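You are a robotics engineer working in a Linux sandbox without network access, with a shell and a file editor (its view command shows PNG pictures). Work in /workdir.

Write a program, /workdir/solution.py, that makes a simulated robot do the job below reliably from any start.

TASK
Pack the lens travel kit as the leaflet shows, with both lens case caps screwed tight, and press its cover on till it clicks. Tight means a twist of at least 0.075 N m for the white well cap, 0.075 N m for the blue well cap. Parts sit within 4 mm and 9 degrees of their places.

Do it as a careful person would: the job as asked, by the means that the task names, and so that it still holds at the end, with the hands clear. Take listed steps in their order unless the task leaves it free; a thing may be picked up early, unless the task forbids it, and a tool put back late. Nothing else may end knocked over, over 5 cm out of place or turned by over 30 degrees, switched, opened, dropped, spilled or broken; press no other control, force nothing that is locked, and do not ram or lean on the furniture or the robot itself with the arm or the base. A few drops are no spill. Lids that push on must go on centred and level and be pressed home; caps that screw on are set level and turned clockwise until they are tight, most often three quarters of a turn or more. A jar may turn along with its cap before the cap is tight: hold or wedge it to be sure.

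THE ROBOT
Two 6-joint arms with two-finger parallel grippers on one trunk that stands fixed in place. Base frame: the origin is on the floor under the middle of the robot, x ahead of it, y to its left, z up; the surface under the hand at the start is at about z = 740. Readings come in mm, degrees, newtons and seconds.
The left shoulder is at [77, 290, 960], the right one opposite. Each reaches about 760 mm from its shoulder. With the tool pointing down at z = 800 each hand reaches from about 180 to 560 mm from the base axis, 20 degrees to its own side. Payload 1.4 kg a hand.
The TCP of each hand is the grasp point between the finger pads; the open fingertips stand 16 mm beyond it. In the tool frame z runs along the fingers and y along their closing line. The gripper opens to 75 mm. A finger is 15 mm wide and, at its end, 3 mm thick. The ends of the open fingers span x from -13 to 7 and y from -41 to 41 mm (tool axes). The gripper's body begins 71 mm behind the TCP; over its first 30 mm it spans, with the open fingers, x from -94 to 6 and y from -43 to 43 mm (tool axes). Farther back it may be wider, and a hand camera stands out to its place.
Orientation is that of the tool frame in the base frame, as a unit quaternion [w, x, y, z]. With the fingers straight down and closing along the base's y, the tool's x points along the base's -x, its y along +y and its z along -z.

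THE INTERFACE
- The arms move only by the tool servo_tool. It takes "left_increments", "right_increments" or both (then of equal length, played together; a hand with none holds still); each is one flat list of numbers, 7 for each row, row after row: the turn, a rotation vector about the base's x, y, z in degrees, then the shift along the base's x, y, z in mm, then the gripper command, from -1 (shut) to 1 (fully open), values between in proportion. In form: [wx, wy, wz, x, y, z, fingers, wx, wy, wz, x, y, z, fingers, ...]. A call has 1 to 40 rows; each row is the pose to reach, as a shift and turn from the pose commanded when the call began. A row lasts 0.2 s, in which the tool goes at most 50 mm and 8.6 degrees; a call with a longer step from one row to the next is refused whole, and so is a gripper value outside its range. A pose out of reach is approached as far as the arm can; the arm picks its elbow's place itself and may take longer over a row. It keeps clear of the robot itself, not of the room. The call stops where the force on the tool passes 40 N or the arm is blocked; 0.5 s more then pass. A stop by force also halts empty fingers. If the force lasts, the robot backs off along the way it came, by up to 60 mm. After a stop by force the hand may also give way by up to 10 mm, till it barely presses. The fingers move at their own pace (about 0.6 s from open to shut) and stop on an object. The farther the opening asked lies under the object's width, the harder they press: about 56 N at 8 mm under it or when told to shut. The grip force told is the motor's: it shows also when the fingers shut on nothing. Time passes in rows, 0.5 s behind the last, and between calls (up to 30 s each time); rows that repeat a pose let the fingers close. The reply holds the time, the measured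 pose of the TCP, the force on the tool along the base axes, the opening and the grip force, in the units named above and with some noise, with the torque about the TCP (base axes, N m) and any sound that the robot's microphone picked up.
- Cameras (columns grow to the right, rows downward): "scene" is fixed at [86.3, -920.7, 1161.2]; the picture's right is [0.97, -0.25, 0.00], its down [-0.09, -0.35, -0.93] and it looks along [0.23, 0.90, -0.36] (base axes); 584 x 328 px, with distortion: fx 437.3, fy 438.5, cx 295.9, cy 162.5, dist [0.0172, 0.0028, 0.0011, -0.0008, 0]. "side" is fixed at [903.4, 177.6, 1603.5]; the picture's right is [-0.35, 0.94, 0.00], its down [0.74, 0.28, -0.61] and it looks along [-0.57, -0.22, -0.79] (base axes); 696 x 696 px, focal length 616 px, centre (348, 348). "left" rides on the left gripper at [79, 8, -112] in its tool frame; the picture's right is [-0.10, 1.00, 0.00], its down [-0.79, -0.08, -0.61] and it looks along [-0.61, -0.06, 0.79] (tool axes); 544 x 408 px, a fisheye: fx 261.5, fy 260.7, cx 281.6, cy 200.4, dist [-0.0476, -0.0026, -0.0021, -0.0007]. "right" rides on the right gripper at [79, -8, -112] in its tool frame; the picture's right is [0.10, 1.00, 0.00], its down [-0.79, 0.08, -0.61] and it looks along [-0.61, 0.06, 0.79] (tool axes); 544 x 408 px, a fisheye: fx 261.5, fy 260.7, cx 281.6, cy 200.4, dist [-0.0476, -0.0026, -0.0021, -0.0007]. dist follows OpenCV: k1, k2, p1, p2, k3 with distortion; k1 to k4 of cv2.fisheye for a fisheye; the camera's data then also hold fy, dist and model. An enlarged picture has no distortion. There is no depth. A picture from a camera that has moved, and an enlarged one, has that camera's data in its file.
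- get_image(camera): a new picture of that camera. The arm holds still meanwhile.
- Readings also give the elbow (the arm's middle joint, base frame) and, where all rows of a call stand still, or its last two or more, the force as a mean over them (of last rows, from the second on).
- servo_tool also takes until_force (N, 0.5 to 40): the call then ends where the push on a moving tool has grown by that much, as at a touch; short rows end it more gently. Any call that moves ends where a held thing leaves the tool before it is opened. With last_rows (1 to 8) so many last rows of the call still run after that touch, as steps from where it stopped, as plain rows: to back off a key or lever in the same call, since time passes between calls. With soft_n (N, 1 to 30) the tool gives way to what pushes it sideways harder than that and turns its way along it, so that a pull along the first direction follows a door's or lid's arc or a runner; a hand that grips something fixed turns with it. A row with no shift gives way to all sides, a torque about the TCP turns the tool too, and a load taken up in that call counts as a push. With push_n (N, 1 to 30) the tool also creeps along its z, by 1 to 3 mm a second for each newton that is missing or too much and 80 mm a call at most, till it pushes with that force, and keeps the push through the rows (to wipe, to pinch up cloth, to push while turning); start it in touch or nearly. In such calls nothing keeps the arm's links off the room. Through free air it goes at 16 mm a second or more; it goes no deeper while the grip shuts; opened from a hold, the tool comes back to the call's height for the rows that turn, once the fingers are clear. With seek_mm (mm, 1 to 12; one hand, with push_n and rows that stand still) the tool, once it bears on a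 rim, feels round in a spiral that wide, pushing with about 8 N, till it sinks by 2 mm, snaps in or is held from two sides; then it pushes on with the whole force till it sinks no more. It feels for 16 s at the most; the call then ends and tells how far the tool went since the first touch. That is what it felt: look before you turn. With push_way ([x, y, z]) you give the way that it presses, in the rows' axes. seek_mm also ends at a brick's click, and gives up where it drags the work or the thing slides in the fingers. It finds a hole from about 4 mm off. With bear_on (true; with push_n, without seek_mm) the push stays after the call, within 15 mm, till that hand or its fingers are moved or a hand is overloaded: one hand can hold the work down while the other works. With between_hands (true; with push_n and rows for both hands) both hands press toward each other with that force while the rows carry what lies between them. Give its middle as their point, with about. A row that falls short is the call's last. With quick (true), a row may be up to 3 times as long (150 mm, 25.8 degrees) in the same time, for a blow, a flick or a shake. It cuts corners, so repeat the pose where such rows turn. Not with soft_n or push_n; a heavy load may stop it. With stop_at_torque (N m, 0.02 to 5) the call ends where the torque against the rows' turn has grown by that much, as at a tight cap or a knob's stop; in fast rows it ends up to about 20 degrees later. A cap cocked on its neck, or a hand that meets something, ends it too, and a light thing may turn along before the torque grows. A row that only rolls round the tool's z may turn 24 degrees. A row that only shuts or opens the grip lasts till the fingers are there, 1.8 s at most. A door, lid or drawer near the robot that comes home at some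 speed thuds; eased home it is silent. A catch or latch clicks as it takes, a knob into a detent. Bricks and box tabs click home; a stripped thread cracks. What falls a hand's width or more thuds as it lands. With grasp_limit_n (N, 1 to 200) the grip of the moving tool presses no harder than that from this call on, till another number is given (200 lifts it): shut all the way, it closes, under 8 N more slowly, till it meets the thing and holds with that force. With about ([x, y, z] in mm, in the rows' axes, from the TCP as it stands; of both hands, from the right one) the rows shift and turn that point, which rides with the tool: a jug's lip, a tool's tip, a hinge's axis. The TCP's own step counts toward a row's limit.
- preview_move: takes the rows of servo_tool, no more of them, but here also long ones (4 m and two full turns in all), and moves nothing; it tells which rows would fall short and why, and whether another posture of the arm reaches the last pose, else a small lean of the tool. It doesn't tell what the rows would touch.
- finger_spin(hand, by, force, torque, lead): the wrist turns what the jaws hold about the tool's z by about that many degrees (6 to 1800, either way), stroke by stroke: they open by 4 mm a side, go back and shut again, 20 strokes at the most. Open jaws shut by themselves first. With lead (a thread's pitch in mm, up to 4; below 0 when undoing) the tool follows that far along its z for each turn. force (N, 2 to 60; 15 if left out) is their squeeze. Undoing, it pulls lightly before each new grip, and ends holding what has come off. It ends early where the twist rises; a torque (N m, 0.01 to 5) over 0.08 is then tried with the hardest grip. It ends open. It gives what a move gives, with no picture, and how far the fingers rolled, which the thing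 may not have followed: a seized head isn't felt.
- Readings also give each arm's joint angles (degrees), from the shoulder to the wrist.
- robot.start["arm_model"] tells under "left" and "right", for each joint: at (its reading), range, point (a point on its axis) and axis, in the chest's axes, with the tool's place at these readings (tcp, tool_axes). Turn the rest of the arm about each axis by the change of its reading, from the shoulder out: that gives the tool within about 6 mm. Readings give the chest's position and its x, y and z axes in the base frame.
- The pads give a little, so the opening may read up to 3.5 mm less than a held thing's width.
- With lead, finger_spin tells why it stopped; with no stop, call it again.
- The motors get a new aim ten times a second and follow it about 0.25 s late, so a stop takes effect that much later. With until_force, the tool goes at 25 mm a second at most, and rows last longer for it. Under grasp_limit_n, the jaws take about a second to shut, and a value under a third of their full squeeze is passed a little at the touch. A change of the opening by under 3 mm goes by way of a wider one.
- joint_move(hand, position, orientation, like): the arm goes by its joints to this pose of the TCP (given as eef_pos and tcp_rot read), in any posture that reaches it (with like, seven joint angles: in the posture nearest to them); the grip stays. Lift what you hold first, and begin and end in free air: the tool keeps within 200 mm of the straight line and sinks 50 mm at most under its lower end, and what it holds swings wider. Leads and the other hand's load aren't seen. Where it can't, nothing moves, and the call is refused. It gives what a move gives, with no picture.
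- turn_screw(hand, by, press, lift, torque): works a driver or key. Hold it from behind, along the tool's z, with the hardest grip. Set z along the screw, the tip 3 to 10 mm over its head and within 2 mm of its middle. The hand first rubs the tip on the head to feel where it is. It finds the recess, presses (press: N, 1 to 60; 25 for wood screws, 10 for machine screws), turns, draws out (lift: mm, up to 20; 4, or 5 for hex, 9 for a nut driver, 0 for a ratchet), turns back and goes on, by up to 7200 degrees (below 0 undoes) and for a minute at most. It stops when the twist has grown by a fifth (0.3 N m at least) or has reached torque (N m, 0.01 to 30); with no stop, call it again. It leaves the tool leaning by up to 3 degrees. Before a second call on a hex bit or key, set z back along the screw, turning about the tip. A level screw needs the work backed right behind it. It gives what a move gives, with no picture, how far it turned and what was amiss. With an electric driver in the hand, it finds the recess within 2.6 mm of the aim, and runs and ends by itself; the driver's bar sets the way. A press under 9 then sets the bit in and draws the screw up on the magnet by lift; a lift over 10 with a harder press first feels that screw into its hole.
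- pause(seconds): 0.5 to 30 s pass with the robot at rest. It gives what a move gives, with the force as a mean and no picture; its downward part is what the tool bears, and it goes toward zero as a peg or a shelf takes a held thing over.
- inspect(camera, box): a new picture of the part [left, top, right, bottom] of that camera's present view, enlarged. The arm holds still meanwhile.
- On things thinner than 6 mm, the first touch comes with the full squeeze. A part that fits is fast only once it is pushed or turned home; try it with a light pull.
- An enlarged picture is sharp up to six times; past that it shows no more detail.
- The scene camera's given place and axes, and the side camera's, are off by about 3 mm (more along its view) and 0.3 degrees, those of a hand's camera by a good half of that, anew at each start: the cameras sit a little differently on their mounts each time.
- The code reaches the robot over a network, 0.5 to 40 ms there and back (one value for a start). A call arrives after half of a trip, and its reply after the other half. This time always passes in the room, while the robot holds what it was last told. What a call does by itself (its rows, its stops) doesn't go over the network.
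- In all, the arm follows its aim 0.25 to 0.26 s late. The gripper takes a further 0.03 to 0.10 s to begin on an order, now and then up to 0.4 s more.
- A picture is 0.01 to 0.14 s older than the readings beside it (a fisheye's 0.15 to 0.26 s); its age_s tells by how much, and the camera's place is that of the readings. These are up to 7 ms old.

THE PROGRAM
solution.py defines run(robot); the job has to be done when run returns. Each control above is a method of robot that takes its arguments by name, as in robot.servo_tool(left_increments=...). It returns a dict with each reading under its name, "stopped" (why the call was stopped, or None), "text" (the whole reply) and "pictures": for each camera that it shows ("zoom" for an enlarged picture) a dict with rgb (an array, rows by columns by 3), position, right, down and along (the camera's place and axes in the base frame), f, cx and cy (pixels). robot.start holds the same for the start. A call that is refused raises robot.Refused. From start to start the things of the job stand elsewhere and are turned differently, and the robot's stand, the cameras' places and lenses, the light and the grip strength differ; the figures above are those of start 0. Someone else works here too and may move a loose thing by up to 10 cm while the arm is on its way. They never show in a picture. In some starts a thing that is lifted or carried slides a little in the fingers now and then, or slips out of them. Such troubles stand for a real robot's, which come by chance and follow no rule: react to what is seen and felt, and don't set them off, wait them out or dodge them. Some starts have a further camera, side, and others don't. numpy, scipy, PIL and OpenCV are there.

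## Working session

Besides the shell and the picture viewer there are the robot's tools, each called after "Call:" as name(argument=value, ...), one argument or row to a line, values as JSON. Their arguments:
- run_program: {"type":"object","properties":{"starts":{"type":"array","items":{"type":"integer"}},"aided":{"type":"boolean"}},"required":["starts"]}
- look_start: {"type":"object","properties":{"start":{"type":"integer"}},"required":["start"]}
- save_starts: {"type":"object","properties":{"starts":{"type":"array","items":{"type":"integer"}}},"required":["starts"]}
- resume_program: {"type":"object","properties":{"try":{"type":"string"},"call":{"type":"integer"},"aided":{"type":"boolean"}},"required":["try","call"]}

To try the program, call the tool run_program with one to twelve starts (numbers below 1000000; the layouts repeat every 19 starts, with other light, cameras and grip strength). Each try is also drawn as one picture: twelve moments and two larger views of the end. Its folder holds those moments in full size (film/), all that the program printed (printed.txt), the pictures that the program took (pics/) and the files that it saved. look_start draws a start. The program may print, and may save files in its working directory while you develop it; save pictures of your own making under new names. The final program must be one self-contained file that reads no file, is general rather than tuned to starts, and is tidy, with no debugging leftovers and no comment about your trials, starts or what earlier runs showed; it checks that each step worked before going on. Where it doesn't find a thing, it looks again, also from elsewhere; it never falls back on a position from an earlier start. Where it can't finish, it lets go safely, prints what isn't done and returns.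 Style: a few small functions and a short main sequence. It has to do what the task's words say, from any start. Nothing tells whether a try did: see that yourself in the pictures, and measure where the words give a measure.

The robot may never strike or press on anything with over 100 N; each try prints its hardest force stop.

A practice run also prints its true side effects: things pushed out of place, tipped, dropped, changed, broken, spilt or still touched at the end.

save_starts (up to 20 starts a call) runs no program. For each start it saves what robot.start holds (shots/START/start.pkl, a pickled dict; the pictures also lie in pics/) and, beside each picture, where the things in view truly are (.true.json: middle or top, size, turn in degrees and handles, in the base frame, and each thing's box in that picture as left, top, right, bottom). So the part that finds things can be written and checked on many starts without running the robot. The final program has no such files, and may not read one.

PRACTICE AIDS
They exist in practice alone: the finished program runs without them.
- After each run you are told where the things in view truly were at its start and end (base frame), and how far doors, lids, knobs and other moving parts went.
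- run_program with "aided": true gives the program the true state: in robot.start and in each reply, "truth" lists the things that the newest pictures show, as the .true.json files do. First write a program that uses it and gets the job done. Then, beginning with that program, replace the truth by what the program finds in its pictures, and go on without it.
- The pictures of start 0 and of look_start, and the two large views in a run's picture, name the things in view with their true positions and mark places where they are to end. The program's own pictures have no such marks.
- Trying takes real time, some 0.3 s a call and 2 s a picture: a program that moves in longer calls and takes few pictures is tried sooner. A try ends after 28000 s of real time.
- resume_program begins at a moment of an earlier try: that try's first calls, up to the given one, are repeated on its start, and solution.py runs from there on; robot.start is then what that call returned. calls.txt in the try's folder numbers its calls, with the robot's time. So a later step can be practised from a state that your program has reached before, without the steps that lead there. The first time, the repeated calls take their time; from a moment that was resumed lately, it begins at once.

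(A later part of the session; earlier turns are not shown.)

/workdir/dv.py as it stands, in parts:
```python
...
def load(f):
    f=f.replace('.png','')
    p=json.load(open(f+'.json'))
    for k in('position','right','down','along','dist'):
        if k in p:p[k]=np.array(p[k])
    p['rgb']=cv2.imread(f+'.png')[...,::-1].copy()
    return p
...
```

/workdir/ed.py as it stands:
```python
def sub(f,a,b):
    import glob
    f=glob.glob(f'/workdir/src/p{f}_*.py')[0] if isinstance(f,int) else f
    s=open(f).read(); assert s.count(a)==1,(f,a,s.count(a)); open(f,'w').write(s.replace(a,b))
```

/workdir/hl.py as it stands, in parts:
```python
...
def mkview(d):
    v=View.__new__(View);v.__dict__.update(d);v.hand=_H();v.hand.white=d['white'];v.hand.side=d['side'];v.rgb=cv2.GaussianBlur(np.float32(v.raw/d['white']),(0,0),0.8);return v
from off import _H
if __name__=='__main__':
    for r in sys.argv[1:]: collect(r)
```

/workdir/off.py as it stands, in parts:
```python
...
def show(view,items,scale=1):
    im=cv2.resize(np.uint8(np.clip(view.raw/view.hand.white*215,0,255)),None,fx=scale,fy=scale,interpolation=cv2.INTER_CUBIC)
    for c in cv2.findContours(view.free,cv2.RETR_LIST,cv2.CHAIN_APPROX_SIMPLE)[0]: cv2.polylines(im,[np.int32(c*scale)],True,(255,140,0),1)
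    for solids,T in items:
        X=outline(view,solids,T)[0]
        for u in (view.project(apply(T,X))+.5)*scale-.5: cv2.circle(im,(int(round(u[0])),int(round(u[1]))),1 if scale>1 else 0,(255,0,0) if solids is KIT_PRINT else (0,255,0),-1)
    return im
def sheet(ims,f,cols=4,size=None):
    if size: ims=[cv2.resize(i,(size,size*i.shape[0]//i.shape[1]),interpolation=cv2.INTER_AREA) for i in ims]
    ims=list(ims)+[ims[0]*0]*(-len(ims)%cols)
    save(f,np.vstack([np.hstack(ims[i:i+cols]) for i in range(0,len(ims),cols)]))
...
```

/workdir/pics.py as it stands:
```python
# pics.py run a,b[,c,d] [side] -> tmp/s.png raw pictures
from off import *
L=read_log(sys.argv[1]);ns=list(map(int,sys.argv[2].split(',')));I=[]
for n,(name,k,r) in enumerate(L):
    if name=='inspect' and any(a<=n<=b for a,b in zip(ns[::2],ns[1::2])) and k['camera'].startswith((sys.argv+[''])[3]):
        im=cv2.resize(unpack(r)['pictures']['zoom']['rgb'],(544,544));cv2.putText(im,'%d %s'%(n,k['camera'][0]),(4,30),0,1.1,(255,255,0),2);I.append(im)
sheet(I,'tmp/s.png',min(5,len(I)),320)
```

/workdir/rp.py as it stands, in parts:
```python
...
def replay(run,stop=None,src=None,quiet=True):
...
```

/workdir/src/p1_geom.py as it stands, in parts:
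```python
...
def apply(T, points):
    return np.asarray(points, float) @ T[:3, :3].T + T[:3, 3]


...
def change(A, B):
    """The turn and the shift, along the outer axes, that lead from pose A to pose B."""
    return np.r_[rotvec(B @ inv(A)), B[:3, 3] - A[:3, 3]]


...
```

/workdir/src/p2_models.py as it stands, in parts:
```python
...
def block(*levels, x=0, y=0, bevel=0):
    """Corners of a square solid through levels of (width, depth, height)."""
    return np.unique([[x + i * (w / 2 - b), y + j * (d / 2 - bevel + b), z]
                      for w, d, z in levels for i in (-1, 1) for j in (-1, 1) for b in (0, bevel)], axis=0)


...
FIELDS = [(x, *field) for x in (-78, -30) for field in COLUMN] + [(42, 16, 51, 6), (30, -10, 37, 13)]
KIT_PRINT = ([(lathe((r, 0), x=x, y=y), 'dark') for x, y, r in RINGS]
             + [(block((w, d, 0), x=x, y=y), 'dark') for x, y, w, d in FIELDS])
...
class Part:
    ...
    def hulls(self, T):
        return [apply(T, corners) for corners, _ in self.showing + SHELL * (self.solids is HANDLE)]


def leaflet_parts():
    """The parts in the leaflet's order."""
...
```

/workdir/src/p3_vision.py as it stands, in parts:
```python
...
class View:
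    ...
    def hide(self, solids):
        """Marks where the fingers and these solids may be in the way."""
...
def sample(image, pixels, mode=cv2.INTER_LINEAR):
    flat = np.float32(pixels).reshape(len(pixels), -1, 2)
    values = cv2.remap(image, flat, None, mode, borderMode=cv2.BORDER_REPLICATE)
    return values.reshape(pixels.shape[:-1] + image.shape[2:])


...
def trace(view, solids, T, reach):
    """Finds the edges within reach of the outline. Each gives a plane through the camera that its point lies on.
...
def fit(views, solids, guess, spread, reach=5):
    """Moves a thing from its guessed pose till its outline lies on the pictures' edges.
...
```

```bash
cd /workdir && grep -a '^==\| kit ' runs/021_start3/printed.txt | awk '/^==/{printf "\n%s %s:",$2,$3;next}{printf " %s%s%s",substr($2,1,1),$3,($3=="None"?"":$4)}' | cut -c1-200; echo; grep -a ' kit ' runs/021_start3/printed.txt | tail -22 | tr -s ' ' | cut -c1-120
```

```text
lens case: r(1.0,627) r(1.0,560) l(0.98,870) r(1.0,616) l(0.98,863)
white cap: r(1.0,855) r(1.0,815) l(0.98,871) r(1.0,1139) r(1.0,821) r(1.0,1168) r(1.0,811) r(1.0,601) r(1.0,816) r(1.0,859) l(0.98,842)
blue cap: r(1.0,880) r(0.91,635) l(0.98,858) r(1.0,1257) r(0.93,669) r(1.0,1382) r(0.93,665) r(1.0,1290) r(0.93,669) r(0.99,1290) r(0.93,665) r(1.0,1512) r(0.92,656) r(0.99,1293) r(0.93,665) r(0.89,65
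blue blister: l(1.0,1217) l(1.0,852) r(1.0,642) l(1.0,973) r(1.0,614)
blue blister: l(1.0,1157) l(0.98,882) r(1.0,615) l(1.0,864) r(1.0,616)
blue blister: l(1.0,1232) l(0.99,790) r(1.0,616) l(0.99,738) r(1.0,616)
blue blister: l(1.0,1156) l(0.99,750) r(1.0,615) l(1.0,803) r(1.0,616)
purple blister: l(1.0,1020) l(0.99,778) r(1.0,590) l(1.0,792) r(1.0,565)
purple blister: l(1.0,983) l(1.0,740) r(1.0,564) l(1.0,772) r(1.0,564)
purple blister: l(1.0,924) l(1.0,763) r(1.0,564) l(1.0,759) r(1.0,565)
purple blister: l(1.0,884) l(1.0,770) r(1.0,566) l(1.0,801) r(1.0,561)
mirror 462: r(1.0,620) r(0.99,488) lNone r(1.0,547) lNone
wipes 489: r(1.0,647) r(1.0,447) lNone r(1.0,428) lNone
tweezers tube: r(0.99,596) r(0.99,567) lNone r(1.0,573) lNone
wand 542: r(1.0,388) r(0.96,181) lNone r(0.97,206) lNone
solution bottle: r(0.96,485) r(0.97,428) lNone r(0.96,334) lNone
saline bottle: r(0.98,387) r(1.0,303) lNone r(1.0,298) lNone
cleaner bottle: r(0.97,387) r(0.93,313) lNone r(1.0,306) lNone
drops bottle: r(0.98,282) r(0.99,172) lNone r(0.99,197) lNone
cover 671: lNone lNone rNone lNone rNone kispacked

 kit left None [ 415.19 -45.51 -106.92] [0. 0. 0. 0. 0. 0.]
 kit right (0.98, 387) [ 415.19 -45.53 -106.93] [ 0.08 -0.22 0.07 -0.54 -0. 0.02]
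 kit right (1.0, 303) [ 415.24 -45.5 -106.92] [ 0.13 -0.2 0.07 -0.91 0.06 0.08]
 kit left None [ 415.24 -45.5 -106.92] [0. 0. 0. 0. 0. 0.]
 kit right (1.0, 298) [ 415.25 -45.5 -106.92] [ 0.22 -0.24 0.01 -0.18 -0.55 -0.22]
 kit left None [ 415.25 -45.5 -106.92] [0. 0. 0. 0. 0. 0.]
 kit right (0.97, 387) [ 415.25 -45.53 -106.93] [ 0.06 0.03 0.14 -0.33 0.33 0.1 ]
 kit right (0.93, 313) [ 415.23 -45.56 -106.94] [ 0.01 -0.02 0.07 -0.3 0.59 0.26]
 kit left None [ 415.23 -45.56 -106.94] [0. 0. 0. 0. 0. 0.]
 kit right (1.0, 306) [ 415.24 -45.55 -106.93] [ 0.07 0.09 -0.03 -0.13 -0.3 -0.36]
 kit left None [ 415.24 -45.55 -106.93] [0. 0. 0. 0. 0. 0.]
 kit right (0.98, 282) [ 415.24 -45.57 -106.94] [-0.1 -0.09 0.09 -0.74 0.39 -0.15]
 kit right (0.99, 172) [ 415.25 -45.55 -106.94] [-0.11 -0.04 0.08 -0.28 0.41 0.23]
 kit left None [ 415.25 -45.55 -106.94] [0. 0. 0. 0. 0. 0.]
 kit right (0.99, 197) [ 415.25 -45.55 -106.94] [-0.06 -0.04 -0.04 -0.17 -0.28 -0.3 ]
 kit left None [ 415.25 -45.55 -106.94] [0. 0. 0. 0. 0. 0.]
 kit left None [ 415.25 -45.55 -106.94] [0. 0. 0. 0. 0. 0.]
 kit left None [ 415.25 -45.55 -106.94] [0. 0. 0. 0. 0. 0.]
 kit right None [ 415.25 -45.55 -106.94] [0. 0. 0. 0. 0. 0.]
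 kit left None [ 415.25 -45.55 -106.94] [0. 0. 0. 0. 0. 0.]
 kit right None [ 415.25 -45.55 -106.94] [0. 0. 0. 0. 0. 0.]
The kit is packed and its cover has clicked on.
```

```bash
cd /workdir && sed -n 682,697p runs/021_start3/calls.txt | cut -c1-70; python3 pics.py 021_start3 683,694
```

```text
682 926.7 s servo_tool
683 927.9 s servo_tool
684 929.2 s servo_tool
685 932.0 s servo_tool
686 932.5 s inspect
687 933.0 s inspect
688 933.1 s inspect
689 934.7 s servo_tool
690 935.3 s inspect
691 935.8 s inspect
692 935.9 s inspect
693 936.5 s inspect
694 937.0 s inspect
695 937.1 s inspect
696 939.1 s servo_tool
697 942.0 s servo_tool
```

View /workdir/tmp/s.png

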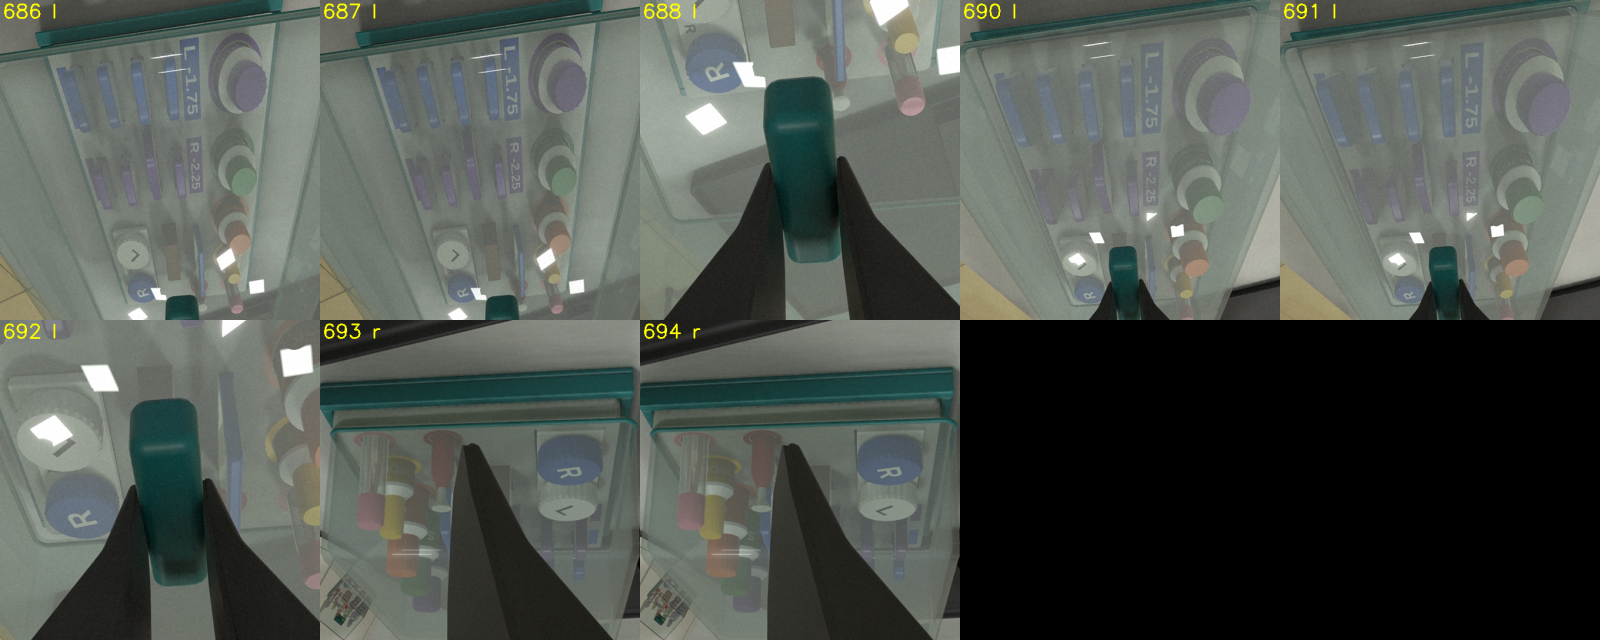

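```bash
cd /workdir && cat > kv.py <<'E'
# caches kit sightings of a run
from hl import *
def kits(run):
    G,F=replay(run);O=[]
    for n,V,S,g,sp,re,r in F:
        if S is G['KIT_PRINT'] and re==3:
            v=V[0];O.append(dict(n=n,guess=g,fit=tuple(r),view=dict(raw=v.raw,f=v.f,centre=v.centre,pose=v.pose,free=v.free,white=v.hand.white,side=v.hand.side,tool=v.tool,gap=v.gap)))
    pickle.dump([o for o in O if o['n']<60 or o['n']>440],open(f'tmp/kv_{run}.pkl','wb'))
if __name__=='__main__': kits(sys.argv[1])
E
export OMP_NUM_THREADS=1; python3 kv.py 021_start3;  python3 kv.py 021_start7
cat > q.py <<'E'
from hl import *
O=[o for r in('021_start3','021_start7') for o in pickle.load(open(f'tmp/kv_{r}.pkl','rb')) if o['n']<50]
V=[(mkview(o['view']),o['fit'][0]) for o in O];print(len(V))
from scipy.optimize import minimize
def body(p): return [(block((p[0],p[1],p[2]),(p[0],p[1],p[3]),bevel=abs(p[4])),'teal'),(block((208,148,-10),(208,148,0)),'none')]
def err(p,ret=False):
    E=[];N=0
    for v,T in V[::2]:
        r=trace(v,body(p)[:1],T,2);N+=len(r);r=r[r[:,8]>0];E.append(r[:,6]-(apply(T,r[:,:3])*r[:,3:6]).sum(1))
    E=np.concatenate(E)
    return (len(E)/N,np.percentile(E,[10,25,50,75,90])) if ret else -np.exp(-(E/.5)**2).sum()/N
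r=minimize(err,[216,156,-24,-10,2],method='Nelder-Mead',options=dict(initial_simplex=np.array([216,156,-24,-10,2.])+np.vstack([np.zeros(5),np.eye(5)*1.5]),maxfev=200));print(r.x,r.fun,err(r.x,True))
sheet([show(v,[(body(r.x)[:1],T)],2) for v,T in (V[1],V[5])],'tmp/s.png',2,900)
E
python3 q.py
```

```text
16
[215.82 155.89 -23.   -10.77   1.61] -0.36707910193085364 (0.43031784841075793, array([-0.49, -0.08,  0.02,  0.09,  0.18]))
```

View /workdir/tmp/s.png

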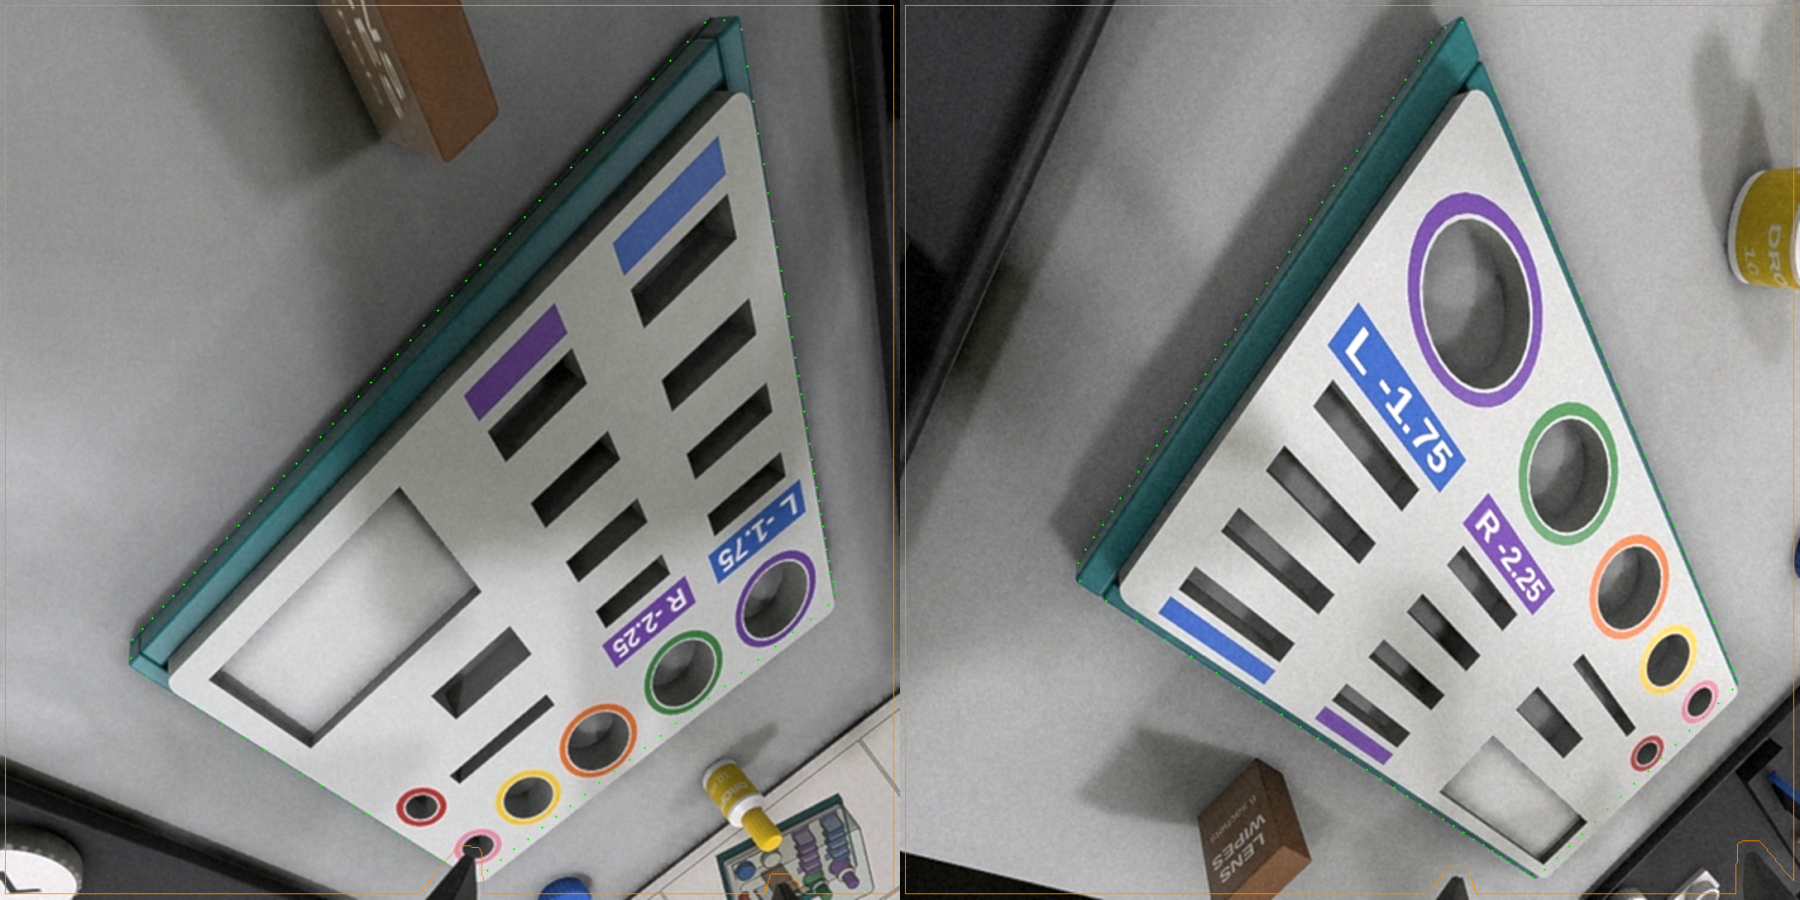

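```bash
cd /workdir && cat > q.py <<'E'
from ed import sub
sub(2,"FINGER = [","""KIT_BASE = [(block((215.8, 155.9, -23), (215.8, 155.9, -10.8), bevel=1), 'teal'),
            (block((210, 150, -10), (210, 150, 0)), 'none'), (block((204, 144, 0), bevel=2.3), 'white'), *KIT_PRINT]
FINGER = [""")
sub(3,"keep = (inner == owners) & (outer != inner) & (sample(view.free, pixels, cv2.INTER_NEAREST) > 0)","keep = (inner == owners) & (outer != inner) & (owners * sample(view.free, pixels, cv2.INTER_NEAREST) > 0)")
E
python3 q.py; cat > q.py <<'E'
from hl import *
np.set_printoptions(precision=1,suppress=True,linewidth=170,sign=' ',floatmode='fixed')
O=pickle.load(open('tmp/kv_021_start3.pkl','rb'));P=leaflet_parts()
for o in O[:8:3]+[o for o in O if o['n']>470 and (o['fit'][2]<250)][::2]+O[-5:]:
    v=mkview(o['view'])
    if o['n']>680: v.hide([h for p in P[:-1] for h in p.hulls(o['guess']@p.seat)])
    a=fit([v],KIT_PRINT,o['guess'],[3,3,3,20,20,20],3);b=fit([v],KIT_BASE,o['guess'],[3,3,3,20,20,20],3)
    print(o['n'],v.side[0],'%.2f %d -> %.2f %d'%(a.support,a.count,b.support,b.count),change(o['guess'],a.pose),change(o['guess'],b.pose),np.sqrt(np.diag(b.covariance))[3:])
E
python3 q.py
```

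```text
15 r 1.00 881 -> 0.99 1027 [-0.8 -1.6  1.2  2.2 -0.8  4.0] [-0.8 -1.5  1.2  2.1 -0.8  4.0] [ 0.1  0.1  0.2]
15 r 1.00 968 -> 1.00 1116 [-0.0 -0.2 -0.1  0.9  0.0  0.5] [-0.0 -0.2 -0.1  0.9 -0.0  0.5] [ 0.1  0.1  0.2]
29 l 1.00 1073 -> 0.99 1234 [-0.3 -0.1 -0.0  0.4 -0.5  0.0] [-0.2 -0.0 -0.0  0.4 -0.5  0.1] [ 0.1  0.1  0.2]
479 l 1.00 89 -> 0.94 173 [ 0.0  0.1 -0.0  0.0  1.7  1.1] [-0.0  0.1 -0.0  0.1  1.7  1.0] [ 0.2  0.6  0.3]
507 l 0.98 59 -> 0.92 144 [ 0.1  0.0 -0.0 -0.0 -0.9 -0.2] [-0.0  0.1 -0.1 -0.4 -0.2  0.2] [ 0.3  0.6  0.3]
533 l 1.00 61 -> 0.92 144 [-0.0  0.1 -0.1 -0.5  1.1  0.8] [-0.0 -0.0 -0.1 -0.3  0.9  0.6] [ 0.4  0.8  0.5]
555 r 0.96 181 -> 0.96 295 [ 0.1  0.2 -0.0  0.0  0.2 -0.2] [ 0.0  0.1 -0.0 -0.1  0.0 -0.2] [ 0.1  0.1  0.1]
564 r 0.97 206 -> 0.97 320 [ 0.1  0.1 -0.1  0.3  0.2  0.1] [ 0.1  0.0 -0.1  0.3  0.1  0.1] [ 0.1  0.1  0.1]
585 l 0.97 33 -> 0.99 119 [ 0.4  0.7  0.2 -1.1  4.6  1.5] [ 0.1  0.1  0.0 -0.5  1.6  0.9] [ 0.3  0.8  0.4]
609 l 1.00 32 -> 1.00 116 [ 0.1  0.1 -0.0 -0.1  0.1  0.2] [-0.0  0.1 -0.0 -0.5  1.3  0.9] [ 0.3  0.8  0.4]
634 l 1.00 32 -> 0.98 113 [ 0.3  0.2  0.3  0.1  1.2  0.4] [-0.0  0.1 -0.0 -0.4  0.9  0.8] [ 0.3  0.8  0.4]
660 r 0.99 172 -> 0.98 305 [ 0.1  0.0 -0.1  0.4 -0.2 -0.1] [ 0.1  0.0 -0.1  0.3 -0.2 -0.2] [ 0.1  0.1  0.2]
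668 r 0.99 196 -> 0.97 322 [ 0.1  0.1  0.0  0.1  0.4  0.4] [ 0.1  0.0  0.0  0.1  0.4  0.3] [ 0.1  0.1  0.1]
687 l 0.94 347 -> 0.93 468 [-0.3  0.1  0.2  1.0  1.0  0.6] [-0.1  0.2  0.2  1.0  1.0  0.1] [ 0.1  0.1  0.3]
694 r 1.00 31 -> 0.75 120 [ 0.1 -0.0  0.0  0.7 -0.0 -0.3] [ 0.2 -0.0 -0.0  0.2 -1.2 -0.0] [ 0.2  0.6  0.3]
705 r 1.00 33 -> 0.88 135 [-0.0  0.3 -0.0  0.7  0.2 -0.5] [ 0.1  0.0 -0.1  0.1 -1.6  0.1] [ 0.2  0.6  0.3]
687 l 0.94 347 -> 0.93 468 [-0.3  0.1  0.2  1.0  1.0  0.6] [-0.1  0.2  0.2  1.0  1.0  0.1] [ 0.1  0.1  0.3]
691 l 0.86 365 -> 0.84 446 [-0.2  0.1  0.3  2.0  1.4  0.5] [-0.2  0.0  0.3  2.0  1.5  0.5] [ 0.1  0.1  0.3]
694 r 1.00 31 -> 0.75 120 [ 0.1 -0.0  0.0  0.7 -0.0 -0.3] [ 0.2 -0.0 -0.0  0.2 -1.2 -0.0] [ 0.2  0.6  0.3]
703 l 0.95 331 -> 0.95 452 [-0.0  0.0  0.1  0.6  0.0 -0.0] [-0.0  0.1  0.1  0.6  0.1 -0.1] [ 0.1  0.1  0.3]
705 r 1.00 33 -> 0.88 135 [-0.0  0.3 -0.0  0.7  0.2 -0.5] [ 0.1  0.0 -0.1  0.1 -1.6  0.1] [ 0.2  0.6  0.3]
```

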